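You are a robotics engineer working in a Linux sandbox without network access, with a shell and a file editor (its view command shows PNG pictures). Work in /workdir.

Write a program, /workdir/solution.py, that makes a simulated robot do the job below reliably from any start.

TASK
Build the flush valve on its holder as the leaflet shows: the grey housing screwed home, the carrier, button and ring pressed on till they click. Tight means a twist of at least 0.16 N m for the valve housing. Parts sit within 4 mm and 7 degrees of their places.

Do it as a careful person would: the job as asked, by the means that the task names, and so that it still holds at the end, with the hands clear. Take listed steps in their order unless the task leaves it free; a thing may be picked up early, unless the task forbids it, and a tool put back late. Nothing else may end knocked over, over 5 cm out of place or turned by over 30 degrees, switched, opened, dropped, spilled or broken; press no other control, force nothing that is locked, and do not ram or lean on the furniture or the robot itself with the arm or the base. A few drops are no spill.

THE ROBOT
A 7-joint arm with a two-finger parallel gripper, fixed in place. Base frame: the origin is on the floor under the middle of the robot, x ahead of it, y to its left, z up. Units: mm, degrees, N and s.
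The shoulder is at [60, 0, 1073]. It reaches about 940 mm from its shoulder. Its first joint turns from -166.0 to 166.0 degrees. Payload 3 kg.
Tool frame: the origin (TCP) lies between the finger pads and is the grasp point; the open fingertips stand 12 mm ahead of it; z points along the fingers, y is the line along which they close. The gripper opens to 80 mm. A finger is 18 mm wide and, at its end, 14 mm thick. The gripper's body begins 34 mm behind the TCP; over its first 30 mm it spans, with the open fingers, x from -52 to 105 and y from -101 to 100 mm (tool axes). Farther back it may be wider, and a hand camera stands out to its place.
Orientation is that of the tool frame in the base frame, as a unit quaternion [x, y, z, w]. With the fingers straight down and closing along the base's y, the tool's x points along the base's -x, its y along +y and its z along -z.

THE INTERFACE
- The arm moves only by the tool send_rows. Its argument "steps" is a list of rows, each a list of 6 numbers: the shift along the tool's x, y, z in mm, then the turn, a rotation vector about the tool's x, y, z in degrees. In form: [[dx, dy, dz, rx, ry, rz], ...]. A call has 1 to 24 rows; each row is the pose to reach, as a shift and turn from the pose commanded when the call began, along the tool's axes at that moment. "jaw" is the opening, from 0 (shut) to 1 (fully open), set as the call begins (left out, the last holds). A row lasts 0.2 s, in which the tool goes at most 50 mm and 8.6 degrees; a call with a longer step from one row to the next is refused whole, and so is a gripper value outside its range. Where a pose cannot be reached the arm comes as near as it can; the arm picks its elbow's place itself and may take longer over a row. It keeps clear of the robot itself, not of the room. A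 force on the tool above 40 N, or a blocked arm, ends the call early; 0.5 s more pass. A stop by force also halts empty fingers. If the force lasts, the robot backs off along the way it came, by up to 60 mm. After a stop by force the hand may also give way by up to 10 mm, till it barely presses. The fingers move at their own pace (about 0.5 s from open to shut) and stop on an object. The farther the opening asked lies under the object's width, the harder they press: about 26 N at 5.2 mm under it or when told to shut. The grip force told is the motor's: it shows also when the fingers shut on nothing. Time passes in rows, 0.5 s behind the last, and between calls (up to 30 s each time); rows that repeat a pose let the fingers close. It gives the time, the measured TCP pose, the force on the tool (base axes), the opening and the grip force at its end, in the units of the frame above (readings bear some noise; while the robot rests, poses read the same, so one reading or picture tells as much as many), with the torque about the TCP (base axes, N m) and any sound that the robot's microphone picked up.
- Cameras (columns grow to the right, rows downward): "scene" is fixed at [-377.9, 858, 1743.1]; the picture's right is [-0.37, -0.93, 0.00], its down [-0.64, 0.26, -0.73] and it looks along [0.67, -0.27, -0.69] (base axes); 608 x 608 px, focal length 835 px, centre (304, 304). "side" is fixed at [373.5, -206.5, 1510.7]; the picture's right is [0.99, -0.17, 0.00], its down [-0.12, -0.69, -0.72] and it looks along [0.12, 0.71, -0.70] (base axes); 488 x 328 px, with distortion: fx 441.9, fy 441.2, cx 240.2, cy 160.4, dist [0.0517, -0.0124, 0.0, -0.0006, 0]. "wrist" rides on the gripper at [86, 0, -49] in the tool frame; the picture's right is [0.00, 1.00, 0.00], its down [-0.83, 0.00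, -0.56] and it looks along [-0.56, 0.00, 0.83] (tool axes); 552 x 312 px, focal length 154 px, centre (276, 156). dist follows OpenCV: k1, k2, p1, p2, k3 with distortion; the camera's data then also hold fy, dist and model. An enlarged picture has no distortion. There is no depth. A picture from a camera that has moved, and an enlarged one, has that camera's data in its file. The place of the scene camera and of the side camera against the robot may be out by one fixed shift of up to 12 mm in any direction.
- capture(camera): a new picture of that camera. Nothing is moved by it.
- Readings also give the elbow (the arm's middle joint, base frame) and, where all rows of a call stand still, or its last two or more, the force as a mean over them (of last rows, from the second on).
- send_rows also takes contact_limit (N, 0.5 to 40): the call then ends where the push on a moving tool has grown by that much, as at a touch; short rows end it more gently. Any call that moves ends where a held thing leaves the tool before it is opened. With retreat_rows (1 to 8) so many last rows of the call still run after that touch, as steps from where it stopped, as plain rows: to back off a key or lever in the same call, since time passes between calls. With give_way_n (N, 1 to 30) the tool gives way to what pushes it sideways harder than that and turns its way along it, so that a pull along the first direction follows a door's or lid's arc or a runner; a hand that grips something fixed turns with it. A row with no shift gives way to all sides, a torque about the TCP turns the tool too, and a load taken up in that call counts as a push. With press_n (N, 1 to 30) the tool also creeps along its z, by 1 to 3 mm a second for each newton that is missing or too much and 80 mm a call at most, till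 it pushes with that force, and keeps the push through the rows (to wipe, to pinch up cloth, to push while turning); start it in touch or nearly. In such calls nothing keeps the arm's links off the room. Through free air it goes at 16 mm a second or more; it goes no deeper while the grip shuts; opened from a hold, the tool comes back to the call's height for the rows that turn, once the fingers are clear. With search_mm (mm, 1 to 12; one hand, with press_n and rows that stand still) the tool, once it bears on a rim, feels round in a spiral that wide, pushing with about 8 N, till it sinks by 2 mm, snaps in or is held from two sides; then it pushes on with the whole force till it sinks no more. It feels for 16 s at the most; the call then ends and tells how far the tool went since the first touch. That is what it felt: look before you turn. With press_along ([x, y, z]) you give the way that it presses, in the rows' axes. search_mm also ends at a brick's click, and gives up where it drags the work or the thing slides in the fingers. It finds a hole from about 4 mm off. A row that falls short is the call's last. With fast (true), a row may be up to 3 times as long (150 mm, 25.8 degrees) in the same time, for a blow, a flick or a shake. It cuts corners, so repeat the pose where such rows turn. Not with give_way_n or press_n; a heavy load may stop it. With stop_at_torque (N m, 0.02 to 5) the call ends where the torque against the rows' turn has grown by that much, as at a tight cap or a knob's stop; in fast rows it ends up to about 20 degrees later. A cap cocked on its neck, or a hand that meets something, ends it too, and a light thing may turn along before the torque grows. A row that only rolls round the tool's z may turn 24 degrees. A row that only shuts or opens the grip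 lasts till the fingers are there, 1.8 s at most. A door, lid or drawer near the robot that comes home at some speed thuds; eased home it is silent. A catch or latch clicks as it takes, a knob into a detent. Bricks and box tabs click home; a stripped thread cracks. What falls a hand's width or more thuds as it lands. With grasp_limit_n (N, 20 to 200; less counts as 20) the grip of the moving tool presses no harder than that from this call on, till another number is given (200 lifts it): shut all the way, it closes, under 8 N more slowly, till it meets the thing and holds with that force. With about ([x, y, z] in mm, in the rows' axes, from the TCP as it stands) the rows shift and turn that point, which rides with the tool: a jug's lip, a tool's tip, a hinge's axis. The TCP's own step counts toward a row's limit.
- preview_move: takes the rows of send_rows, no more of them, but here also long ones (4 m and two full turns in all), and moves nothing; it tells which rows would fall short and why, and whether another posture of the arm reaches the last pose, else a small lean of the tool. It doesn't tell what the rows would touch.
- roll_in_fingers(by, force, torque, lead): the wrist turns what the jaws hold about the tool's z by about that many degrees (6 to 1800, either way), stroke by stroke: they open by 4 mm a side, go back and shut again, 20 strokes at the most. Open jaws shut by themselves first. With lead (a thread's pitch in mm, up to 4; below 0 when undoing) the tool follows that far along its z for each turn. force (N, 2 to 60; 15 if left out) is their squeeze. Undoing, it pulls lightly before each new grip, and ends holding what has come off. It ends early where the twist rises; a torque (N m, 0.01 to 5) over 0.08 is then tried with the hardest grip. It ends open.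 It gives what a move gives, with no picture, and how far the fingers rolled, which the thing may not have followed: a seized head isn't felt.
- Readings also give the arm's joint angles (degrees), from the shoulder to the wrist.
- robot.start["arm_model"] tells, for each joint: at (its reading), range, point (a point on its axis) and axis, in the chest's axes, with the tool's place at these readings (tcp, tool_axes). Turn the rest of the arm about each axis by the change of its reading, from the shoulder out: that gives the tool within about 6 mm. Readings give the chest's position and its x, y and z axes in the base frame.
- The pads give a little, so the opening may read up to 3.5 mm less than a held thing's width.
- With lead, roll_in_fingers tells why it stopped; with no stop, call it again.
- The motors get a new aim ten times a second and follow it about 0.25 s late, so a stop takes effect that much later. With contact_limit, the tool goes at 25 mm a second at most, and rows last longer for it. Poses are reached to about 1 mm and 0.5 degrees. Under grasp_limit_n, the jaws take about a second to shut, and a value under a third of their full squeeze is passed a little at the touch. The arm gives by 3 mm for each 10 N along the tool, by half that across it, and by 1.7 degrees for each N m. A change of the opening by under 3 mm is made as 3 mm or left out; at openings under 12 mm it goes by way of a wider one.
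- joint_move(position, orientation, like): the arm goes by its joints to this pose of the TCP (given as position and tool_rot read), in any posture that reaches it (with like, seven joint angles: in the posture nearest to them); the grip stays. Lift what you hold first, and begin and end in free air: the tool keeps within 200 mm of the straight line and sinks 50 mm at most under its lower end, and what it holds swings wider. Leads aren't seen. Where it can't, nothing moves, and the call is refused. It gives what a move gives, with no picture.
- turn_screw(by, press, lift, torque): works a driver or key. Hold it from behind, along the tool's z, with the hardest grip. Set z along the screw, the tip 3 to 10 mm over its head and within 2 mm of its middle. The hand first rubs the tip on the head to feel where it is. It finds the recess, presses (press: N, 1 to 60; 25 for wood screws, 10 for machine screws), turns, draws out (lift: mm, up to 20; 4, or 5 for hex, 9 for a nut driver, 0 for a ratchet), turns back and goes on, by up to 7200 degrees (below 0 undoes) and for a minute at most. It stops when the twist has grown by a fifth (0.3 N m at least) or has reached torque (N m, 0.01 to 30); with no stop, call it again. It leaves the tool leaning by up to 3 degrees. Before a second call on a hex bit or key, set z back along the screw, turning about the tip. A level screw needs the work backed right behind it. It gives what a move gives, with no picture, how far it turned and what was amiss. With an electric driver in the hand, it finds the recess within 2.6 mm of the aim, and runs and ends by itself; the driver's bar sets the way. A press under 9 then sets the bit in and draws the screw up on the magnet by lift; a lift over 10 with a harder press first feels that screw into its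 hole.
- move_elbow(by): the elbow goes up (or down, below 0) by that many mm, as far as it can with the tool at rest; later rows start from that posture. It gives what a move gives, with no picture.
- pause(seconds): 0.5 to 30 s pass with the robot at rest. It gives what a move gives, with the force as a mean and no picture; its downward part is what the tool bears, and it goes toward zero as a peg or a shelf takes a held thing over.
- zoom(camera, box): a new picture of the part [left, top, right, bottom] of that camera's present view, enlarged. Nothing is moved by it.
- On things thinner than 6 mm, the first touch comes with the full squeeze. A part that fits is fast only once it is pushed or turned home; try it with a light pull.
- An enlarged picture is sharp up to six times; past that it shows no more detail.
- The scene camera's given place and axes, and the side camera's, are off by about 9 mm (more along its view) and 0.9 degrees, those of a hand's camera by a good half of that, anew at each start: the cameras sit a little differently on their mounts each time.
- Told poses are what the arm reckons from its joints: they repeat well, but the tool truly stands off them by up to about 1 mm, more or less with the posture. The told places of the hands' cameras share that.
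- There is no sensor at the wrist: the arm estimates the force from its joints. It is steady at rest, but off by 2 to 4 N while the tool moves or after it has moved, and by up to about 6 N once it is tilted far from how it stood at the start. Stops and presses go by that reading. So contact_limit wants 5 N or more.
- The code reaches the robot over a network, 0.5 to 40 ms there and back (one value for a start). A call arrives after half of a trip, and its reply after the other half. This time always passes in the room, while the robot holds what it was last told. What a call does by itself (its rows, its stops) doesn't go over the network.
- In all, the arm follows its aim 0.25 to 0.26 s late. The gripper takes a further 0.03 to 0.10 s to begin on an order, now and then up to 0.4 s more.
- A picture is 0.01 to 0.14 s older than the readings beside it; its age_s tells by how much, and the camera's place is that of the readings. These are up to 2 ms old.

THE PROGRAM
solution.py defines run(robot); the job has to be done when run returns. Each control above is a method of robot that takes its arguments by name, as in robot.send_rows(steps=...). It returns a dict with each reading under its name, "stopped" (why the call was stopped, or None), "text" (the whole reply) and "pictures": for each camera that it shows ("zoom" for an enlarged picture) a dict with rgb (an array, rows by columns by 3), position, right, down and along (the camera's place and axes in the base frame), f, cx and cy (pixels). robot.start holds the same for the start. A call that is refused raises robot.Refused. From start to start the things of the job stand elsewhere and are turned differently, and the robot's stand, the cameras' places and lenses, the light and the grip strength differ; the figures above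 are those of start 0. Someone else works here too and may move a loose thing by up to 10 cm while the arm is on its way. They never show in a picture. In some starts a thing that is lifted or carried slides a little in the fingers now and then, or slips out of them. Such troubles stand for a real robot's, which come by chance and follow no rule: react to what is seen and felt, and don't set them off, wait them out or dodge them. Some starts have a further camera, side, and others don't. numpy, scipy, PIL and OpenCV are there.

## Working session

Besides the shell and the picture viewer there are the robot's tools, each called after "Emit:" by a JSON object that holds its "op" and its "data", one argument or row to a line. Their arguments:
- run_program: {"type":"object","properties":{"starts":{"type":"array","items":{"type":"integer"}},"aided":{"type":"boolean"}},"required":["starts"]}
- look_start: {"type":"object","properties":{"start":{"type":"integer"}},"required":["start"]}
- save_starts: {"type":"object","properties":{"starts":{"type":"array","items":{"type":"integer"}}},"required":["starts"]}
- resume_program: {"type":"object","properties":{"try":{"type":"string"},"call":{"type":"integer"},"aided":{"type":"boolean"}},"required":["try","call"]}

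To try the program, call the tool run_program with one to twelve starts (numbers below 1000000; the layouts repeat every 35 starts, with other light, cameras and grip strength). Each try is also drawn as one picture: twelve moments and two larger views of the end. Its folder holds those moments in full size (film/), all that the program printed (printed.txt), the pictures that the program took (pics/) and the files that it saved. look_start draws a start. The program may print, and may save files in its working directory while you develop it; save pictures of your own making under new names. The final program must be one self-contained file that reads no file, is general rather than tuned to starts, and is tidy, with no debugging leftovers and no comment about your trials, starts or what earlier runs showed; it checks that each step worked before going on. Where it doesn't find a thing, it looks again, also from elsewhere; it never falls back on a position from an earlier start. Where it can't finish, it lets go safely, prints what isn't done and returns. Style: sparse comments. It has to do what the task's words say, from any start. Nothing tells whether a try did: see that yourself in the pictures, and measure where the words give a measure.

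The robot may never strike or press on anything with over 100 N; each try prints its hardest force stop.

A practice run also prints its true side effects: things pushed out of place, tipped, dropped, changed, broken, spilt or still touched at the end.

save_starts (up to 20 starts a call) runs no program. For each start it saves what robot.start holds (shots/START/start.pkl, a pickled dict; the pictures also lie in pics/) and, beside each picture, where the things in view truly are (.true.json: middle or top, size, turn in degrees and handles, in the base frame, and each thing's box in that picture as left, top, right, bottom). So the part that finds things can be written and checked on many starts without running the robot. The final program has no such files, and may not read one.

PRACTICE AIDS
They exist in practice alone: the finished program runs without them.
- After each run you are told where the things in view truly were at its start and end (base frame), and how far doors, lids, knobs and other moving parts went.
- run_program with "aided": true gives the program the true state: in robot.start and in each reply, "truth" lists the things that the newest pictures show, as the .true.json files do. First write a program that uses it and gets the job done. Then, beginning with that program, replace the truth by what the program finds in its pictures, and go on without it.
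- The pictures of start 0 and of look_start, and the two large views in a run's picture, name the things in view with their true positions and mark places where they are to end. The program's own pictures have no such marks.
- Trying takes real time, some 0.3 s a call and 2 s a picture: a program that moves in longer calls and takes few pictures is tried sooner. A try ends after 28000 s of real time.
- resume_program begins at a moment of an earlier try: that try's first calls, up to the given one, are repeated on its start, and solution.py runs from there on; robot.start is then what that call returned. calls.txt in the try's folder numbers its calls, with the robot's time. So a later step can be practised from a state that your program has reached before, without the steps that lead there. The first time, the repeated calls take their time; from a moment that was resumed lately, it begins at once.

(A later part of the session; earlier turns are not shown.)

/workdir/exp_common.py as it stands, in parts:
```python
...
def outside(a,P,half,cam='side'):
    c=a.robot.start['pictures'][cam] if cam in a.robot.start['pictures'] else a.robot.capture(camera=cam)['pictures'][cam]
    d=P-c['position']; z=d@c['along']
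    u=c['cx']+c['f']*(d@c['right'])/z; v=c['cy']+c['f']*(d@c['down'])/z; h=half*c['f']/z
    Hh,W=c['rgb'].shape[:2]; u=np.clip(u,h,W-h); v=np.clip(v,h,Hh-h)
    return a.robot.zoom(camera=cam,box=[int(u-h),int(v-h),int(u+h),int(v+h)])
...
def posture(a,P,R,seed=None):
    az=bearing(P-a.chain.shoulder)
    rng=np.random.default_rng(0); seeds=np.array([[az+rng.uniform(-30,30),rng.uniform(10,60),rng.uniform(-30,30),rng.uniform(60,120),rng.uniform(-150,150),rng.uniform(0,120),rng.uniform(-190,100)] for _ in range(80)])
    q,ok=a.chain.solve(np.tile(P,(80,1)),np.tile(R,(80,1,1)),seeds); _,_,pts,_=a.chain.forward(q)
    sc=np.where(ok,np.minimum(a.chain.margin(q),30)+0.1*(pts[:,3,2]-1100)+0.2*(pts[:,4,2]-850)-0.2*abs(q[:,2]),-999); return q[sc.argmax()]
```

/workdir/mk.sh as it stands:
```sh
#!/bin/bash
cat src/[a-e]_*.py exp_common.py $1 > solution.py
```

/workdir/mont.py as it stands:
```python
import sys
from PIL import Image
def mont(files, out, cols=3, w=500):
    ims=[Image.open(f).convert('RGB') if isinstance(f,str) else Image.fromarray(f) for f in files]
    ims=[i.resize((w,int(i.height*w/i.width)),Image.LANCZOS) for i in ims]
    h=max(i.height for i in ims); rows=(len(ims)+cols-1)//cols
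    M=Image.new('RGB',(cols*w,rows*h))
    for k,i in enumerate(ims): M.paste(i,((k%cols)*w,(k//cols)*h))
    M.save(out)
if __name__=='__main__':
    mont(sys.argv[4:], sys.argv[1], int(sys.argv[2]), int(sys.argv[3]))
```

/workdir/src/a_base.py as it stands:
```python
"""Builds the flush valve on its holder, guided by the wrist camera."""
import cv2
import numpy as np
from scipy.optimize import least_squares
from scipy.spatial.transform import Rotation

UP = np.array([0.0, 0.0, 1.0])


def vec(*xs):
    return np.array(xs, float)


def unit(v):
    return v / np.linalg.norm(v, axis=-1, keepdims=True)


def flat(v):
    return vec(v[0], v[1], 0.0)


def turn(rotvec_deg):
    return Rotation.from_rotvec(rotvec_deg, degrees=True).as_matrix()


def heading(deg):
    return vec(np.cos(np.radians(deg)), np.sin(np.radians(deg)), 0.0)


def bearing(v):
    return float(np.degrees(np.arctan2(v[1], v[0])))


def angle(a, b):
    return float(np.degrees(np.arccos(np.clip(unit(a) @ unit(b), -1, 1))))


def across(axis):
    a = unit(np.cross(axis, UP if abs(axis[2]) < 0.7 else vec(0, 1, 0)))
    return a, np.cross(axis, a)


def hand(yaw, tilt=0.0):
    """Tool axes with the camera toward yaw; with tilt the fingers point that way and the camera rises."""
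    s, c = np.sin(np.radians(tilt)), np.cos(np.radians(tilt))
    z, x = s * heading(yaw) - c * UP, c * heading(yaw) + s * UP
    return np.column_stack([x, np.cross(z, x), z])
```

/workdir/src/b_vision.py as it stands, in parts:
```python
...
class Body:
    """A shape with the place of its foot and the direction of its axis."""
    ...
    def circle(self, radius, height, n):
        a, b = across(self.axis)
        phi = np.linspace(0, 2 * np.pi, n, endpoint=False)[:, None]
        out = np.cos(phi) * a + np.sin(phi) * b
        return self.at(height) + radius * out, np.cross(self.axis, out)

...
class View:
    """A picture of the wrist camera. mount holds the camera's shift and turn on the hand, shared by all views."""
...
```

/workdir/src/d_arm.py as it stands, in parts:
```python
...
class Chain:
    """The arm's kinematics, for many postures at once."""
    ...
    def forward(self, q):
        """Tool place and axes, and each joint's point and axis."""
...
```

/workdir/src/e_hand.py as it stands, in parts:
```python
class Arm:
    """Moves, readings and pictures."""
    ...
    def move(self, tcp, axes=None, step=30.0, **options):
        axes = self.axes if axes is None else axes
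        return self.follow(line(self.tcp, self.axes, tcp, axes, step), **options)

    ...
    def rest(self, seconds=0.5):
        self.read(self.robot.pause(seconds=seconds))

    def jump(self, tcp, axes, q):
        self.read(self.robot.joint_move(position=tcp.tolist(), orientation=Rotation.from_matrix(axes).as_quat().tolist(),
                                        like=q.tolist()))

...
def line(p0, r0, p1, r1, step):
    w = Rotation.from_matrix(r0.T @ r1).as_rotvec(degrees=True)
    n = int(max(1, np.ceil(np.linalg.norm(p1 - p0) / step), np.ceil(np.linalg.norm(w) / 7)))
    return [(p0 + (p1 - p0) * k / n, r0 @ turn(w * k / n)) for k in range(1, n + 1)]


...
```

Emit:
{"op": "run_program", "data": {
  "starts": [10,11,12,13,14,15,16,17,18,19],
  "aided": true
}}

```text
start 10: the program ran to its end; ended at 8 s after 19 calls; force stops 0; side effects: none; picture: runs/016_start10/film.png
truly, at the start (base frame, mm): valve seal middle [27.0, 613.0, 744.0], turned -10.0 degrees; overflow pipe middle [187.0, 474.0, 815.0], turned 171.0 degrees; large float middle [340.0, 726.0, 760.0], turned 166.0 degrees; small float middle [284.0, 326.0, 753.0], turned 45.0 degrees; valve housing middle [462.0, 328.0, 769.0], turned 17.0 degrees; button carrier middle [252.0, 693.0, 757.0], turned 4.0 degrees; half flush button middle [634.0, 350.0, 749.0], turned 118.0 degrees; full flush ring middle [495.0, 568.0, 746.0], turned 163.0 degrees
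truly, at the end (base frame, mm): valve seal middle [27.0, 613.0, 744.0], turned -10.0 degrees; overflow pipe middle [187.0, 474.0, 815.0], turned 171.0 degrees; large float middle [340.0, 726.0, 760.0], turned 166.0 degrees; small float middle [284.0, 326.0, 753.0], turned 45.0 degrees; valve housing middle [462.0, 328.0, 769.0], turned 17.0 degrees; button carrier middle [252.0, 693.0, 757.0], turned 4.0 degrees; half flush button middle [634.0, 350.0, 749.0], turned 118.0 degrees; full flush ring middle [495.0, 568.0, 746.0], turned 163.0 degrees
survey: p=[335.8, 440.7, 1109.8] F=[-0.33, -0.89, 0.91] T=[0.09, 0.09, -0.06] w=80.0 ff=0.0  
[ 59.   -6.3  -1.1 120.    0.   66.3  -0.2] [[ 57.97  -6.29   0.   120.01   0.02  66.32   0.06]]
[(462.2, 828.0, 468.0, (312, 552, 3)), (462.2, 276.0, 468.0, (312, 552, 3)), (462.2, -276.0, 468.0, (312, 552, 3)), (462.2, 828.0, 156.0, (312, 552, 3)), (462.2, 276.0, 156.0, (312, 552, 3)), (462.2, -276.0, 156.0, (312, 552, 3))]
survey: p=[24.1, 518.6, 1110.1] F=[0.63, -1.14, 0.83] T=[0.25, 0.36, 0.03] w=80.0 ff=0.1  
[ 90.6  -6.2   3.2 119.9   0.4  66.6  -0.4] [[ 93.97  -6.29   0.   120.01   0.02  66.32   0.06]]
[(462.2, 828.0, 468.0, (312, 552, 3)), (462.2, 276.0, 468.0, (312, 552, 3)), (462.2, -276.0, 468.0, (312, 552, 3)), (462.2, 828.0, 156.0, (312, 552, 3)), (462.2, 276.0, 156.0, (312, 552, 3)), (462.2, -276.0, 156.0, (312, 552, 3))]

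start 11: the program ran to its end; ended at 6 s after 19 calls; force stops 0; side effects: none; picture: runs/016_start11/film.png
truly, at the start (base frame, mm): valve seal middle [176.0, 566.0, 744.0], turned 158.0 degrees; overflow pipe middle [250.0, 460.0, 815.0], turned -128.0 degrees; large float middle [390.0, 654.0, 760.0], turned -36.0 degrees; small float middle [656.0, 161.0, 753.0], turned -125.0 degrees; valve housing middle [621.0, 319.0, 769.0], turned -57.0 degrees; button carrier middle [524.0, 557.0, 757.0], turned -174.0 degrees; half flush button middle [345.0, 376.0, 749.0], turned 3.0 degrees; full flush ring middle [645.0, 474.0, 746.0], turned 142.0 degrees
truly, at the end (base frame, mm): valve seal middle [176.0, 566.0, 744.0], turned 158.0 degrees; overflow pipe middle [250.0, 460.0, 815.0], turned -128.0 degrees; large float middle [390.0, 654.0, 760.0], turned -36.0 degrees; small float middle [656.0, 161.0, 753.0], turned -125.0 degrees; valve housing middle [621.0, 319.0, 769.0], turned -57.0 degrees; button carrier middle [524.0, 557.0, 757.0], turned -174.0 degrees; half flush button middle [345.0, 376.0, 749.0], turned 3.0 degrees; full flush ring middle [645.0, 474.0, 746.0], turned 142.0 degrees
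survey: p=[542.0, 194.8, 1109.8] F=[-1.18, 0.19, -0.49] T=[0.01, 0.04, -0.13] w=80.0 ff=0.0  
[ 20.6  -6.3   1.3 120.1   0.1  66.2  -0.1] [[ 21.98  -6.33  -0.01 120.06   0.02  66.23  -0.04]]
[(462.2, 828.0, 468.0, (312, 552, 3)), (462.2, 276.0, 468.0, (312, 552, 3)), (462.2, -276.0, 468.0, (312, 552, 3)), (462.2, 828.0, 156.0, (312, 552, 3)), (462.2, 276.0, 156.0, (312, 552, 3)), (462.2, -276.0, 156.0, (312, 552, 3))]
survey: p=[335.9, 441.0, 1110.3] F=[0.07, 0.43, -0.36] T=[-0.07, 0.11, -0.09] w=80.0 ff=0.0  
[ 55.7  -6.3   2.1 120.    0.2  66.3  -0.2] [[ 57.98  -6.33  -0.01 120.06   0.02  66.23  -0.04]]
[(462.2, 828.0, 468.0, (312, 552, 3)), (462.2, 276.0, 468.0, (312, 552, 3)), (462.2, -276.0, 468.0, (312, 552, 3)), (462.2, 828.0, 156.0, (312, 552, 3)), (462.2, 276.0, 156.0, (312, 552, 3)), (462.2, -276.0, 156.0, (312, 552, 3))]

start 12: the program ran to its end; ended at 7 s after 19 calls; force stops 0; side effects: none; picture: runs/016_start12/film.png
truly, at the start (base frame, mm): valve seal middle [421.0, 655.0, 744.0], turned 140.0 degrees; overflow pipe middle [544.0, 646.0, 815.0], turned -143.0 degrees; large float middle [447.0, 397.0, 760.0], turned -97.0 degrees; small float middle [620.0, 551.0, 753.0], turned -66.0 degrees; valve housing middle [766.0, 478.0, 769.0], turned 149.0 degrees; button carrier middle [326.0, 601.0, 757.0], turned -167.0 degrees; half flush button middle [511.0, 310.0, 749.0], turned -1.0 degrees; full flush ring middle [646.0, 289.0, 746.0], turned -59.0 degrees
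truly, at the end (base frame, mm): valve seal middle [421.0, 655.0, 744.0], turned 140.0 degrees; overflow pipe middle [544.0, 646.0, 815.0], turned -143.0 degrees; large float middle [447.0, 397.0, 760.0], turned -97.0 degrees; small float middle [620.0, 551.0, 753.0], turned -66.0 degrees; valve housing middle [766.0, 478.0, 769.0], turned 149.0 degrees; button carrier middle [326.0, 601.0, 757.0], turned -167.0 degrees; half flush button middle [511.0, 310.0, 749.0], turned -1.0 degrees; full flush ring middle [646.0, 289.0, 746.0], turned -59.0 degrees
survey: p=[567.3, 115.8, 1110.2] F=[-1.93, -0.31, -0.02] T=[0.1, -0.21, 0.02] w=80.0 ff=0.0  
[ 11.   -6.4   1.8 120.2   0.2  66.    0.1] [[ 12.83  -6.32   0.01 120.04  -0.05  66.27   0.07]]
[(462.2, 828.0, 468.0, (312, 552, 3)), (462.2, 276.0, 468.0, (312, 552, 3)), (462.2, -276.0, 468.0, (312, 552, 3)), (462.2, 828.0, 156.0, (312, 552, 3)), (462.2, 276.0, 156.0, (312, 552, 3)), (462.2, -276.0, 156.0, (312, 552, 3))]
survey: p=[402.6, 391.6, 1110.0] F=[-0.96, 0.89, -1.32] T=[-0.18, -0.03, 0.11] w=80.0 ff=0.0  
[ 44.   -6.3   4.6 120.    0.5  66.3  -0.2] [[ 48.83  -6.32   0.01 120.04  -0.05  66.27   0.07]]
[(462.2, 828.0, 468.0, (312, 552, 3)), (462.2, 276.0, 468.0, (312, 552, 3)), (462.2, -276.0, 468.0, (312, 552, 3)), (462.2, 828.0, 156.0, (312, 552, 3)), (462.2, 276.0, 156.0, (312, 552, 3)), (462.2, -276.0, 156.0, (312, 552, 3))]

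start 13: the program ran to its end; ended at 9 s after 19 calls; force stops 0; side effects: none; picture: runs/016_start13/film.png
truly, at the start (base frame, mm): valve seal middle [149.0, 587.0, 744.0], turned -5.0 degrees; overflow pipe middle [131.0, 756.0, 815.0], turned -22.0 degrees; large float middle [230.0, 680.0, 760.0], turned 110.0 degrees; small float middle [338.0, 336.0, 753.0], turned -54.0 degrees; valve housing middle [620.0, 441.0, 769.0], turned -28.0 degrees; button carrier middle [368.0, 696.0, 757.0], turned 75.0 degrees; half flush button middle [467.0, 636.0, 749.0], turned 166.0 degrees; full flush ring middle [539.0, 264.0, 746.0], turned -9.0 degrees
truly, at the end (base frame, mm): valve seal middle [149.0, 587.0, 744.0], turned -5.0 degrees; overflow pipe middle [131.0, 756.0, 815.0], turned -22.0 degrees; large float middle [230.0, 680.0, 760.0], turned 110.0 degrees; small float middle [338.0, 336.0, 753.0], turned -54.0 degrees; valve housing middle [620.0, 441.0, 769.0], turned -28.0 degrees; button carrier middle [368.0, 696.0, 757.0], turned 75.0 degrees; half flush button middle [467.0, 636.0, 749.0], turned 166.0 degrees; full flush ring middle [539.0, 264.0, 746.0], turned -9.0 degrees
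survey: p=[364.9, 421.2, 1109.7] F=[-1.97, 0.42, 0.92] T=[-0.15, -0.13, -0.09] w=79.9 ff=0.1  
[ 46.   -6.2   7.8 119.9   0.9  66.6  -0.5] [[ 54.06  -6.31   0.   120.05  -0.04  66.24   0.05]]
[(462.2, 828.0, 468.0, (312, 552, 3)), (462.2, 276.0, 468.0, (312, 552, 3)), (462.2, -276.0, 468.0, (312, 552, 3)), (462.2, 828.0, 156.0, (312, 552, 3)), (462.2, 276.0, 156.0, (312, 552, 3)), (462.2, -276.0, 156.0, (312, 552, 3))]
survey: p=[59.6, 520.2, 1109.7] F=[-0.53, 0.31, 1.43] T=[-0.13, -0.04, 0.02] w=79.9 ff=0.0  
[ 88.7  -6.1   1.3 119.9   0.   66.5   0. ] [[ 90.06  -6.31   0.   120.05  -0.04  66.24   0.05]]
[(462.2, 828.0, 468.0, (312, 552, 3)), (462.2, 276.0, 468.0, (312, 552, 3)), (462.2, -276.0, 468.0, (312, 552, 3)), (462.2, 828.0, 156.0, (312, 552, 3)), (462.2, 276.0, 156.0, (312, 552, 3)), (462.2, -276.0, 156.0, (312, 552, 3))]

start 14: the program ran to its end; ended at 7 s after 19 calls; force stops 0; side effects: none; picture: runs/016_start14/film.png
truly, at the start (base frame, mm): valve seal middle [232.0, 558.0, 744.0], turned -19.0 degrees; overflow pipe middle [473.0, 343.0, 815.0], turned 46.0 degrees; large float middle [273.0, 474.0, 760.0], turned 145.0 degrees; small float middle [546.0, 130.0, 753.0], turned -17.0 degrees; valve housing middle [709.0, 368.0, 769.0], turned 114.0 degrees; button carrier middle [373.0, 633.0, 757.0], turned 52.0 degrees; half flush button middle [573.0, 297.0, 749.0], turned 71.0 degrees; full flush ring middle [450.0, 251.0, 746.0], turned 61.0 degrees
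truly, at the end (base frame, mm): valve seal middle [232.0, 558.0, 744.0], turned -19.0 degrees; overflow pipe middle [473.0, 343.0, 815.0], turned 46.0 degrees; large float middle [273.0, 474.0, 760.0], turned 145.0 degrees; small float middle [546.0, 130.0, 753.0], turned -17.0 degrees; valve housing middle [709.0, 368.0, 769.0], turned 114.0 degrees; button carrier middle [373.0, 633.0, 757.0], turned 52.0 degrees; half flush button middle [573.0, 297.0, 749.0], turned 71.0 degrees; full flush ring middle [450.0, 251.0, 746.0], turned 61.0 degrees
survey: p=[474.9, 313.6, 1110.6] F=[1.32, -1.87, -0.44] T=[0.17, 0.36, -0.05] w=79.9 ff=0.1  
[ 37.8  -6.4  -0.7 120.1  -0.1  66.2   0.3] [[ 37.06  -6.33  -0.   120.08   0.02  66.23  -0.02]]
[(462.2, 828.0, 468.0, (312, 552, 3)), (462.2, 276.0, 468.0, (312, 552, 3)), (462.2, -276.0, 468.0, (312, 552, 3)), (462.2, 828.0, 156.0, (312, 552, 3)), (462.2, 276.0, 156.0, (312, 552, 3)), (462.2, -276.0, 156.0, (312, 552, 3))]
survey: p=[211.2, 497.6, 1110.1] F=[1.62, -0.98, 0.27] T=[0.14, 0.19, -0.12] w=79.9 ff=0.1  
[ 69.1  -6.2   3.9 119.8   0.4  66.6  -0.2] [[ 73.06  -6.33  -0.   120.08   0.02  66.23  -0.02]]
[(462.2, 828.0, 468.0, (312, 552, 3)), (462.2, 276.0, 468.0, (312, 552, 3)), (462.2, -276.0, 468.0, (312, 552, 3)), (462.2, 828.0, 156.0, (312, 552, 3)), (462.2, 276.0, 156.0, (312, 552, 3)), (462.2, -276.0, 156.0, (312, 552, 3))]

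start 15: the program ran to its end; ended at 7 s after 19 calls; force stops 0; side effects: none; picture: runs/016_start15/film.png
truly, at the start (base frame, mm): valve seal middle [236.0, 759.0, 744.0], turned 133.0 degrees; overflow pipe middle [303.0, 599.0, 815.0], turned -112.0 degrees; large float middle [368.0, 712.0, 760.0], turned 153.0 degrees; small float middle [591.0, 283.0, 753.0], turned 72.0 degrees; valve housing middle [688.0, 473.0, 769.0], turned -40.0 degrees; button carrier middle [385.0, 449.0, 757.0], turned 130.0 degrees; half flush button middle [597.0, 395.0, 749.0], turned 24.0 degrees; full flush ring middle [791.0, 334.0, 746.0], turned -72.0 degrees
truly, at the end (base frame, mm): valve seal middle [236.0, 759.0, 744.0], turned 133.0 degrees; overflow pipe middle [303.0, 599.0, 815.0], turned -112.0 degrees; large float middle [368.0, 712.0, 760.0], turned 153.0 degrees; small float middle [591.0, 283.0, 753.0], turned 72.0 degrees; valve housing middle [688.0, 473.0, 769.0], turned -40.0 degrees; button carrier middle [385.0, 449.0, 757.0], turned 130.0 degrees; half flush button middle [597.0, 395.0, 749.0], turned 24.0 degrees; full flush ring middle [791.0, 334.0, 746.0], turned -72.0 degrees
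survey: p=[511.9, 257.0, 1110.0] F=[-3.8, 0.81, 1.05] T=[0.01, -0.4, 0.12] w=80.0 ff=0.1  
[ 32.7  -6.2  -3.  119.9  -0.2  66.5   0.4] [[ 29.61  -6.3   -0.01 120.04   0.03  66.25  -0.06]]
[(462.2, 828.0, 468.0, (312, 552, 3)), (462.2, 276.0, 468.0, (312, 552, 3)), (462.2, -276.0, 468.0, (312, 552, 3)), (462.2, 828.0, 156.0, (312, 552, 3)), (462.2, 276.0, 156.0, (312, 552, 3)), (462.2, -276.0, 156.0, (312, 552, 3))]
survey: p=[275.1, 474.0, 1109.9] F=[-1.36, -0.95, 0.34] T=[0.31, -0.04, 0.2] w=80.0 ff=0.1  
[ 62.5  -6.1   3.  119.8   0.4  66.5  -0.4] [[ 65.61  -6.3   -0.01 120.04   0.03  66.25  -0.06]]
[(462.2, 828.0, 468.0, (312, 552, 3)), (462.2, 276.0, 468.0, (312, 552, 3)), (462.2, -276.0, 468.0, (312, 552, 3)), (462.2, 828.0, 156.0, (312, 552, 3)), (462.2, 276.0, 156.0, (312, 552, 3)), (462.2, -276.0, 156.0, (312, 552, 3))]

start 16: the program ran to its end; ended at 9 s after 19 calls; force stops 0; side effects: none; picture: runs/016_start16/film.png
truly, at the start (base frame, mm): valve seal middle [466.0, 402.0, 744.0], turned 112.0 degrees; overflow pipe middle [370.0, 707.0, 815.0], turned 51.0 degrees; large float middle [251.0, 814.0, 760.0], turned 154.0 degrees; small float middle [652.0, 265.0, 753.0], turned -25.0 degrees; valve housing middle [543.0, 587.0, 769.0], turned -69.0 degrees; button carrier middle [253.0, 606.0, 757.0], turned 64.0 degrees; half flush button middle [271.0, 469.0, 749.0], turned 28.0 degrees; full flush ring middle [349.0, 335.0, 746.0], turned -83.0 degrees
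truly, at the end (base frame, mm): valve seal middle [466.0, 402.0, 744.0], turned 112.0 degrees; overflow pipe middle [370.0, 707.0, 815.0], turned 51.0 degrees; large float middle [251.0, 814.0, 760.0], turned 154.0 degrees; small float middle [652.0, 265.0, 753.0], turned -25.0 degrees; valve housing middle [543.0, 587.0, 769.0], turned -69.0 degrees; button carrier middle [253.0, 606.0, 757.0], turned 64.0 degrees; half flush button middle [271.0, 469.0, 749.0], turned 28.0 degrees; full flush ring middle [349.0, 335.0, 746.0], turned -83.0 degrees
survey: p=[123.4, 515.9, 1110.4] F=[-0.87, 0.26, 0.45] T=[-0.19, 0.09, -0.1] w=80.0 ff=0.0  
[ 83.   -6.4   0.  120.1   0.   66.3   0.2] [[ 82.97  -6.3   -0.   120.04   0.    66.27  -0.04]]
[(462.2, 828.0, 468.0, (312, 552, 3)), (462.2, 276.0, 468.0, (312, 552, 3)), (462.2, -276.0, 468.0, (312, 552, 3)), (462.2, 828.0, 156.0, (312, 552, 3)), (462.2, 276.0, 156.0, (312, 552, 3)), (462.2, -276.0, 156.0, (312, 552, 3))]
survey: p=[414.1, 380.9, 1110.1] F=[-0.52, 1.14, 0.41] T=[-0.18, 0.17, 0.11] w=80.0 ff=0.1  
[ 50.5  -6.2  -3.3 119.9  -0.4  66.5   0.3] [[ 46.97  -6.3   -0.   120.04   0.    66.27  -0.04]]
[(462.2, 828.0, 468.0, (312, 552, 3)), (462.2, 276.0, 468.0, (312, 552, 3)), (462.2, -276.0, 468.0, (312, 552, 3)), (462.2, 828.0, 156.0, (312, 552, 3)), (462.2, 276.0, 156.0, (312, 552, 3)), (462.2, -276.0, 156.0, (312, 552, 3))]

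start 17: the program ran to its end; ended at 7 s after 19 calls; force stops 0; side effects: none; picture: runs/016_start17/film.png
truly, at the start (base frame, mm): valve seal middle [355.0, 252.0, 744.0], turned 22.0 degrees; overflow pipe middle [357.0, 568.0, 815.0], turned 38.0 degrees; large float middle [156.0, 585.0, 760.0], turned 45.0 degrees; small float middle [394.0, 623.0, 753.0], turned -118.0 degrees; valve housing middle [502.0, 499.0, 769.0], turned -158.0 degrees; button carrier middle [246.0, 538.0, 757.0], turned 88.0 degrees; half flush button middle [536.0, 324.0, 749.0], turned -58.0 degrees; full flush ring middle [653.0, 243.0, 746.0], turned 120.0 degrees
truly, at the end (base frame, mm): valve seal middle [355.0, 252.0, 744.0], turned 22.0 degrees; overflow pipe middle [357.0, 568.0, 815.0], turned 38.0 degrees; large float middle [156.0, 585.0, 760.0], turned 45.0 degrees; small float middle [394.0, 623.0, 753.0], turned -118.0 degrees; valve housing middle [502.0, 499.0, 769.0], turned -158.0 degrees; button carrier middle [246.0, 538.0, 757.0], turned 88.0 degrees; half flush button middle [536.0, 324.0, 749.0], turned -58.0 degrees; full flush ring middle [653.0, 243.0, 746.0], turned 120.0 degrees; flush valve leaflet middle [605.0, 644.0, 873.0], turned -40.0 degrees
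survey: p=[196.2, 501.8, 1109.6] F=[0.68, -1.73, 1.21] T=[0.12, -0.03, 0.18] w=80.0 ff=0.0  
[ 75.3  -6.3  -0.4 120.    0.   66.3   0. ] [[ 74.77  -6.3   -0.01 120.08   0.05  66.23  -0.02]]
[(462.2, 828.0, 468.0, (312, 552, 3)), (462.2, 276.0, 468.0, (312, 552, 3)), (462.2, -276.0, 468.0, (312, 552, 3)), (462.2, 828.0, 156.0, (312, 552, 3)), (462.2, 276.0, 156.0, (312, 552, 3)), (462.2, -276.0, 156.0, (312, 552, 3))]
survey: p=[465.2, 325.4, 1109.8] F=[-1.35, 1.36, 0.24] T=[-0.11, -0.21, -0.02] w=80.0 ff=0.2  
[ 39.2  -6.3  -0.3 120.   -0.2  66.3  -0.1] [[ 38.77  -6.3   -0.01 120.08   0.05  66.23  -0.02]]
[(462.2, 828.0, 468.0, (312, 552, 3)), (462.2, 276.0, 468.0, (312, 552, 3)), (462.2, -276.0, 468.0, (312, 552, 3)), (462.2, 828.0, 156.0, (312, 552, 3)), (462.2, 276.0, 156.0, (312, 552, 3)), (462.2, -276.0, 156.0, (312, 552, 3))]

start 18: the program ran to its end; ended at 7 s after 19 calls; force stops 0; side effects: none; picture: runs/016_start18/film.png
truly, at the start (base frame, mm): valve seal middle [795.0, 470.0, 744.0], turned -125.0 degrees; overflow pipe middle [581.0, 450.0, 815.0], turned -153.0 degrees; large float middle [543.0, 317.0, 760.0], turned -60.0 degrees; small float middle [562.0, 172.0, 753.0], turned -131.0 degrees; valve housing middle [736.0, 27.0, 769.0], turned -25.0 degrees; button carrier middle [690.0, 390.0, 757.0], turned -148.0 degrees; half flush button middle [558.0, 34.0, 749.0], turned 51.0 degrees; full flush ring middle [723.0, -139.0, 746.0], turned -50.0 degrees
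truly, at the end (base frame, mm): valve seal middle [795.0, 470.0, 744.0], turned -125.0 degrees; overflow pipe middle [581.0, 450.0, 815.0], turned -153.0 degrees; large float middle [543.0, 317.0, 760.0], turned -60.0 degrees; small float middle [562.0, 172.0, 753.0], turned -131.0 degrees; valve housing middle [736.0, 27.0, 769.0], turned -25.0 degrees; button carrier middle [690.0, 390.0, 757.0], turned -148.0 degrees; half flush button middle [558.0, 34.0, 749.0], turned 51.0 degrees; full flush ring middle [723.0, -139.0, 746.0], turned -50.0 degrees
survey: p=[572.8, -84.9, 1110.3] F=[0.71, 0.45, 0.01] T=[-0.17, -0.02, 0.08] w=80.0 ff=0.0  
[ -8.5  -6.3  -0.9 120.   -0.1  66.4   0. ] [[ -9.4   -6.36  -0.   120.1    0.04  66.21  -0.08]]
[(462.2, 828.0, 468.0, (312, 552, 3)), (462.2, 276.0, 468.0, (312, 552, 3)), (462.2, -276.0, 468.0, (312, 552, 3)), (462.2, 828.0, 156.0, (312, 552, 3)), (462.2, 276.0, 156.0, (312, 552, 3)), (462.2, -276.0, 156.0, (312, 552, 3))]
survey: p=[524.9, 233.2, 1110.2] F=[-0.38, 0.0, -1.17] T=[-0.15, -0.18, -0.08] w=80.0 ff=0.0  
[ 23.8  -6.2   2.8 119.9   0.2  66.5  -0.1] [[ 26.6   -6.36  -0.   120.1    0.04  66.21  -0.08]]
[(462.2, 828.0, 468.0, (312, 552, 3)), (462.2, 276.0, 468.0, (312, 552, 3)), (462.2, -276.0, 468.0, (312, 552, 3)), (462.2, 828.0, 156.0, (312, 552, 3)), (462.2, 276.0, 156.0, (312, 552, 3)), (462.2, -276.0, 156.0, (312, 552, 3))]

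start 19: the program ran to its end; ended at 9 s after 19 calls; force stops 0; side effects: none; picture: runs/016_start19/film.png
truly, at the start (base frame, mm): valve seal middle [204.0, 655.0, 744.0], turned -11.0 degrees; overflow pipe middle [-6.0, 746.0, 815.0], turned -175.0 degrees; large float middle [198.0, 414.0, 760.0], turned 144.0 degrees; small float middle [367.0, 261.0, 753.0], turned -89.0 degrees; valve housing middle [480.0, 175.0, 769.0], turned 57.0 degrees; button carrier middle [179.0, 517.0, 757.0], turned -133.0 degrees; half flush button middle [458.0, 419.0, 749.0], turned 67.0 degrees; full flush ring middle [538.0, 294.0, 746.0], turned 158.0 degrees
truly, at the end (base frame, mm): valve seal middle [204.0, 655.0, 744.0], turned -11.0 degrees; overflow pipe middle [-6.0, 746.0, 815.0], turned -175.0 degrees; large float middle [198.0, 414.0, 760.0], turned 144.0 degrees; small float middle [367.0, 261.0, 753.0], turned -89.0 degrees; valve housing middle [480.0, 175.0, 769.0], turned 57.0 degrees; button carrier middle [179.0, 517.0, 757.0], turned -133.0 degrees; half flush button middle [458.0, 419.0, 749.0], turned 67.0 degrees; full flush ring middle [538.0, 294.0, 746.0], turned 158.0 degrees; flush valve leaflet middle [614.0, 645.0, 873.0], turned -58.0 degrees
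survey: p=[160.9, 510.2, 1109.9] F=[1.04, -1.12, 0.25] T=[0.02, 0.08, 0.1] w=80.0 ff=0.0  
[ 76.5  -6.4   2.2 120.3   0.3  65.9  -0.3] [[ 78.81  -6.34  -0.   120.14   0.02  66.14  -0.01]]
[(462.2, 828.0, 468.0, (312, 552, 3)), (462.2, 276.0, 468.0, (312, 552, 3)), (462.2, -276.0, 468.0, (312, 552, 3)), (462.2, 828.0, 156.0, (312, 552, 3)), (462.2, 276.0, 156.0, (312, 552, 3)), (462.2, -276.0, 156.0, (312, 552, 3))]
survey: p=[440.7, 353.7, 1110.0] F=[0.38, 1.27, -0.5] T=[-0.33, 0.0, -0.05] w=80.0 ff=0.0  
[ 42.   -6.3   0.9 120.    0.   66.4  -0.2] [[ 42.81  -6.34  -0.   120.14   0.02  66.14  -0.01]]
[(462.2, 828.0, 468.0, (312, 552, 3)), (462.2, 276.0, 468.0, (312, 552, 3)), (462.2, -276.0, 468.0, (312, 552, 3)), (462.2, 828.0, 156.0, (312, 552, 3)), (462.2, 276.0, 156.0, (312, 552, 3)), (462.2, -276.0, 156.0, (312, 552, 3))]
```

```bash
cd /workdir && cat >> dev.py <<'EOF'
def load(run,mount=None):
    mount=np.zeros(6) if mount is None else mount
    out=[]
    for o in pickle.load(open(run+'/views.pkl','rb')):
        v=View(o,o['tcp'],o['axes'],o['width'],mount); v.tag=o['tag']; v.extra=o; out.append(v)
    return out
NAMES={'valve seal':'seal','overflow pipe':'pipe','large float':'blue','small float':'green','valve housing':'housing','button carrier':'carrier','half flush button':'button','full flush ring':'ring'}
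def true_parts(n):
    out={}
    for k,t in pickle.load(open('/workdir/truth20.pkl','rb'))[n%35].items():
        if k in NAMES:
            nm=NAMES[k]; c=vec(*t['centre'])
            out[nm]=Body(nm,c-50*heading(t['yaw']-90),heading(t['yaw']-90)) if nm=='housing' else Body(nm,[c[0],c[1],740])
    return out
def survey_run(n): return f'/workdir/runs/01{5 if n<10 else 6}_start{n}'
EOF
python3 - <<'EOF'
from dev import *
ims=[]
for n in (1,3,7,15):
    ims+=[v.rgb for v in load(survey_run(n)) if v.tag=='mosaic']
mont(ims,'v/a.png',2,1000)
EOF
```

```text
(no output)
```

View /workdir/v/a.png

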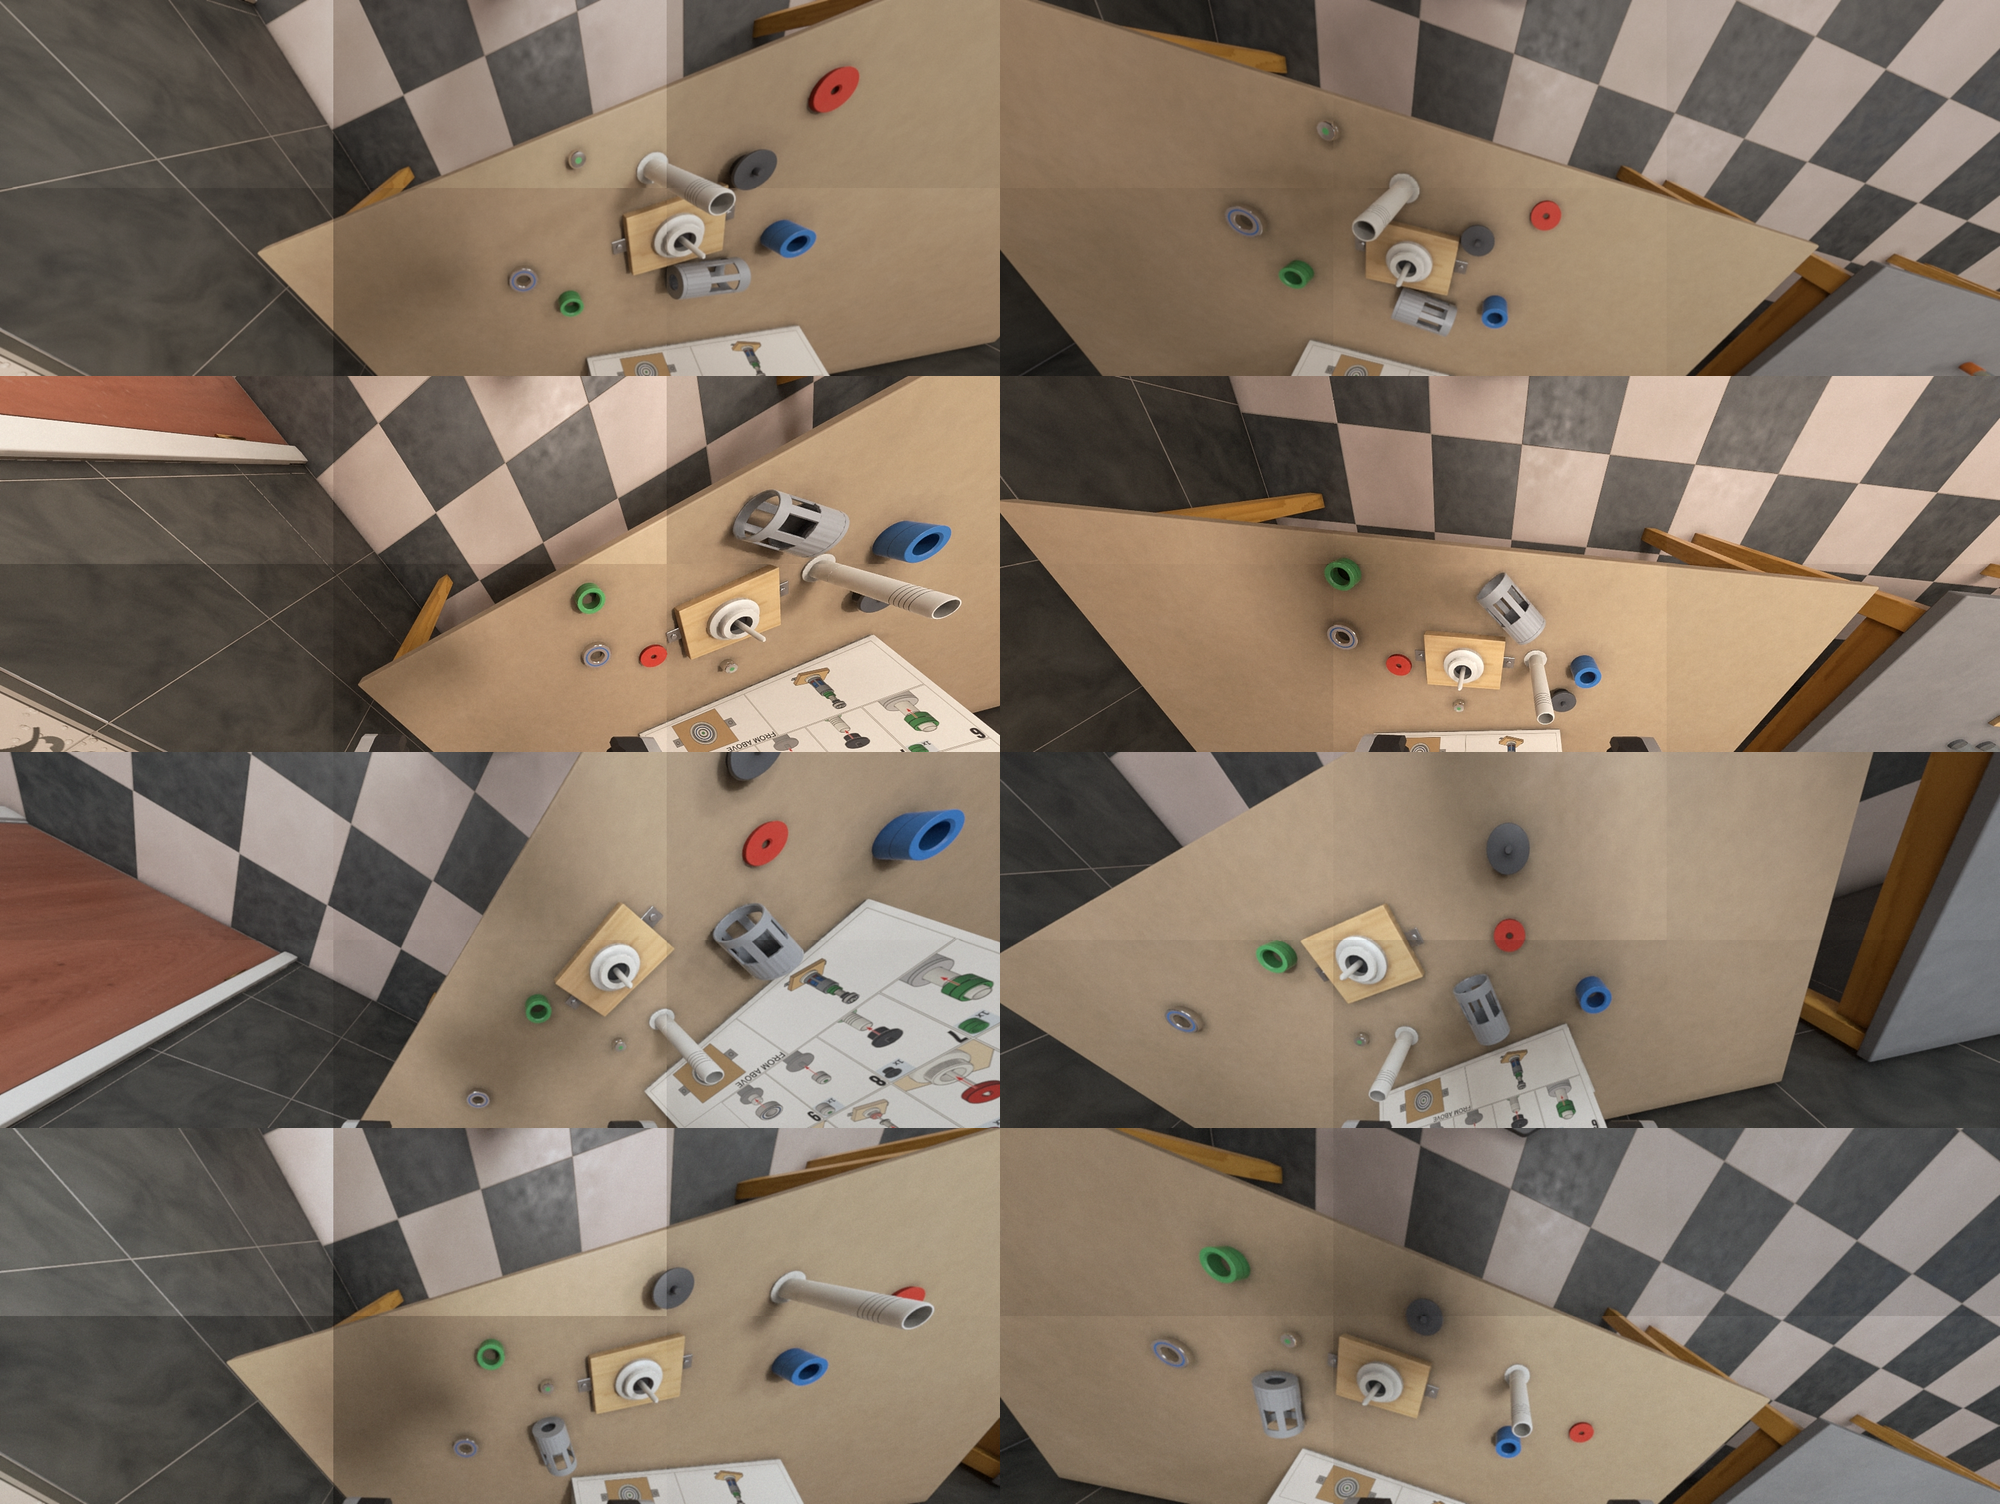

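```bash
cd /workdir && cat t_geo.py | head -40; python3 - <<'EOF'
from dev import *
o=pickle.load(open('runs/004_start0/geo0.pkl','rb')); print([(i,x.get('tag')) for i,x in enumerate(o)], o[0].keys())
for r in ('005','008','010','011','013','014'):
    print(r,[v.tag for v in load(f'runs/{r}_start0')])
EOF
```

```text
exec(open('src/a_base.py').read())
import pickle
from lib0 import CAM_P, CAM_R
o=pickle.load(open('runs/004_start0/geo0.pkl','rb'))
def pose(p,x):
    R=p['R']; tcp=(p['tcp']+p['position']-R@CAM_P)/2
    return tcp+R@(CAM_P+x[:3]), R@CAM_R@turn(x[3:6])
def proj(p,x,P):
    C,R=pose(p,x); d=(P-C)@R; return np.stack([p['cx']+p['f']*d[...,0]/d[...,2],p['cy']+p['f']*d[...,1]/d[...,2]],-1)-0.5
def ring(c,r,z,n=90):
    a=np.linspace(0,2*np.pi,n,endpoint=False); return np.stack([c[0]+r*np.cos(a),c[1]+r*np.sin(a),np.full(n,z)],1)
def rect(p,x,c,z,half,px=0.1):
    g=np.arange(-half,half,px); X,Y=np.meshgrid(g,-g); P=np.stack([c[0]+X,c[1]+Y,np.full_like(X,z)],-1)
    uv=proj(p,x,P).astype(np.float32); return cv2.remap(p['rgb'],uv[...,0],uv[...,1],cv2.INTER_CUBIC)
def hough(ps,x,c,rs,zs,part=None):
    out=np.zeros((len(zs),len(rs)))
    a=np.linspace(0,2*np.pi,120,endpoint=False); d=np.stack([np.cos(a),np.sin(a),0*a],1)
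    for p in ps:
        im=cv2.GaussianBlur(np.log(p['rgb'].astype(np.float32)+15),(0,0),0.7)
        gx=cv2.Sobel(im,-1,1,0)/8; gy=cv2.Sobel(im,-1,0,1)/8
        for i,z in enumerate(zs):
            P=vec(c[0],c[1],z)+rs[:,None,None]*d[None]
            uv=proj(p,x,P).astype(np.float32); t=np.roll(uv,-1,1)-np.roll(uv,1,1); t=unit(t)
            a_=cv2.remap(gx,uv[...,0],uv[...,1],cv2.INTER_LINEAR); b_=cv2.remap(gy,uv[...,0],uv[...,1],cv2.INTER_LINEAR)
            g=np.linalg.norm(a_*t[...,1:2]-b_*t[...,0:1],axis=-1)
            out[i]+=np.sqrt(g).mean(1)
    return out/len(ps)
def peaks(h,rs,zs,n=10):
    from scipy.ndimage import maximum_filter
    m=(h==maximum_filter(h,size=(9,9))); idx=np.argwhere(m); idx=sorted(idx,key=lambda k:-h[tuple(k)])[:n]
    return [(round(float(rs[j]),1),round(float(zs[i]),1),round(float(h[i,j]),2)) for i,j in idx]
if __name__=='__main__':
    x=vec(-7.16,-0.67,8.9,-0.39,0.09,0.05)
    rs=np.arange(1,40,0.2); zs=np.arange(750,832,0.25)
    h=hough(o[:11],x,(439.07,508.69),rs,zs); print(peaks(h,rs,zs,14))
    cv2.imwrite('v/a.png',cv2.resize((h[::-1]/h.max()*255).astype(np.uint8),None,fx=3,fy=3))
[(0, None), (1, None), (2, None), (3, None), (4, None), (5, None), (6, None), (7, None), (8, None), (9, None), (10, None), (11, None), (12, None), (13, None), (14, None), (15, None), (16, None), (17, None), (18, None), (19, None), (20, None), (21, None), (22, None), (23, None), (24, None), (25, None), (26, None), (27, None)] dict_keys(['position', 'right', 'down', 'along', 'f', 'cx', 'cy', 'age_s', 'rgb', 'tcp', 'R', 'q', 'cp', 'cR', 'box', 'truth', 'name'])
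005 ['seal_pre', 'seal_open', 'seal_shut', 'seal_held', 'seal_over', 'seal_on', 'pipe_pre', 'pipe_open', 'pipe_shut', 'pipe_held', 'pipe_over', 'pipe_on', 'blue_pre', 'blue_open', 'blue_shut', 'blue_held', 'blue_over', 'blue_on']
008 ['mid', 'seal_on', 'pipe_pre', 'pipe_shut', 'pipe_held', 'pipe_over', 'pipe_on', 'blue_pre', 'blue_shut', 'blue_held', 'blue_over', 'blue_on']
010 ['h_upz', 'h_over', 'h_mid', 'h_down']
011 ['k0', 'k1', 'k2', 'k3', 'k4', 'k5', 'k6', 'k7', 'k8', 'k9', 'k10', 'k11']
013 ['pipe_top', 'pipe_top', 'green_pre', 'green_shut', 'green_held', 'g_over', 'g_on', 'carrier_pre', 'carrier_shut', 'carrier_held', 'c_over', 'c_down']
014 ['carrier_pre', 'carrier_shut', 'carrier_held', 'c_over', 'carrier_down', 'c_on', 'button_pre', 'button_shut', 'button_held', 'b_over', 'button_down', 'b_on', 'ring_pre', 'ring_shut', 'ring_held', 'r_over', 'ring_down', 'r_on']
```

```bash
cd /workdir && cat > exp11.py <<'EOF'
def run(robot):
    a=Arm(robot); out=[]
    a.move(vec(*a.tcp[:2],1120))
    c=robot.start['pictures']['scene']
    for yaw,tilt in ((-112,0),(-22,0),(68,0),(-202,0),(-20,90)):
        P=vec(400,400,1020); R=hand(yaw,tilt); a.jump(P,R,posture(a,P,R)); a.rest()
        for cam,half in (('scene',230),):
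            z=outside(a,P-R[:,2]*130,half,cam)['pictures']['zoom']; out.append((z,a.tcp,a.axes,a.q))
    pickle.dump(out,open('hand.pkl','wb'))
EOF
./mk.sh exp11.py
cat >> src/d_arm.py <<'EOF'
    def balls(self, q):
        """Centres and radii of balls that cover the elbow, forearm and wrist."""
        tcp, tool, points, axes = self.forward(q)
        elbow, wrist, fore, side = points[:, 3], points[:, 4], axes[:, 4], axes[:, 5]
        balls = [(elbow + k * axes[:, 3], 62) for k in (-55, 55)]
        balls += [(wrist - back * fore + out * side, radius) for back, out, radius in FOREARM]
        balls += [(tcp + tool @ vec(*at), radius) for at, radius in WRIST]
        return np.stack([centre for centre, _ in balls], 1), vec(*[radius for _, radius in balls])


FOREARM = [(384, 0, 62), (320, 0, 58), (260, 0, 58), (200, 35, 52), (140, 70, 42), (80, 85, 40), (0, 80, 54), (0, 0, 56)]
WRIST = [((0, 0, -135), 50), ((0, -55, -125), 34), ((0, 0, -190), 52), ((0, 0, -245), 52)]


def hand_boxes(opening):
    """Corners of boxes in the tool frame that cover the palm, the camera and the fingers."""
    gap = opening / 2
    boxes = [((-32, -102, -110), (32, 102, -34)), ((-53, -22, -100), (110, 22, -34))]
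    for s in (-1, 1):
        boxes += [((-9.5, s * gap, -10), (9.5, s * (gap + 15), 12)), ((-11, s * (gap + 3), -36), (11, s * (gap + 27), -8))]
    boxes = np.array(boxes, float)
    return boxes.min(1), boxes.max(1)
EOF
```

```text
(no output)
```

Emit:
{"op": "run_program", "data": {
  "starts": [0],
  "aided": true
}}

```text
start 0: the program ran to its end; ended at 25 s after 16 calls; force stops 0; side effects: none; picture: runs/017_start0/film.png
truly, at the start (base frame, mm): valve seal middle [462.0, 628.0, 744.0], turned 140.0 degrees; overflow pipe middle [202.0, 628.0, 815.0], turned 20.0 degrees; large float middle [241.0, 707.0, 760.0], turned -53.0 degrees; small float middle [589.0, 532.0, 753.0], turned 47.0 degrees; valve housing middle [729.0, 275.0, 769.0], turned 79.0 degrees; button carrier middle [386.0, 673.0, 757.0], turned -96.0 degrees; half flush button middle [402.0, 366.0, 749.0], turned -144.0 degrees; full flush ring middle [657.0, 205.0, 746.0], turned 154.0 degrees
truly, at the end (base frame, mm): valve seal middle [462.0, 628.0, 744.0], turned 140.0 degrees; overflow pipe middle [202.0, 628.0, 815.0], turned 20.0 degrees; large float middle [241.0, 707.0, 760.0], turned -53.0 degrees; small float middle [589.0, 532.0, 753.0], turned 47.0 degrees; valve housing middle [729.0, 275.0, 769.0], turned 79.0 degrees; button carrier middle [386.0, 673.0, 757.0], turned -96.0 degrees; half flush button middle [402.0, 366.0, 749.0], turned -144.0 degrees; full flush ring middle [657.0, 205.0, 746.0], turned 154.0 degrees
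```

```bash
cd /workdir && cat > t3.py <<'EOF'
from dev import *
import itertools
ch=Chain(pickle.load(open('shots/0/start.pkl','rb')))
ims=[]
for z,tcp,R,q in pickle.load(open('runs/017_start0/hand.pkl','rb')):
    im=cv2.resize(z['rgb'],(800,800)); k=800/z['rgb'].shape[1]
    def pr(P):
        d=P-z['position']; w=d@z['along']; return np.stack([z['cx']+z['f']*(d@z['right'])/w,z['cy']+z['f']*(d@z['down'])/w],-1)*k, z['f']*k/w
    sh=vec(0,0)
    C,r=ch.balls(q[None])
    for c,rr in zip(C[0],r):
        u,s=pr(c); cv2.circle(im,tuple((u+sh).astype(int)),int(rr*s),(255,0,0),1)
    for lo,hi in zip(*hand_boxes(80)):
        cs=np.array(list(itertools.product(*zip(lo,hi)))); u,_=pr(tcp+cs@R.T)
        for i in range(8):
            for j in range(i):
                if bin(i^j).count('1')==1: cv2.line(im,tuple((u[i]+sh).astype(int)),tuple((u[j]+sh).astype(int)),(0,255,0),1)
    ims.append(im); print(q)
mont(ims,'v/a.png',3,660)
EOF
python3 t3.py
```

```text
[ 52.7  -0.5  -3.1 127.2   0.2  53.4 -18.5]
[  51.1   -0.6   -1.6  127.2    0.2   53.3 -108.4]
[  49.8   -0.5   -0.2  127.1    0.2   53.6 -198.6]
[ 43.8  -0.7   5.9 127.4   0.   53.1  71.4]
[ 69.4  13.8   3.9 131.3 -87.7  92.4 -34.8]
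```

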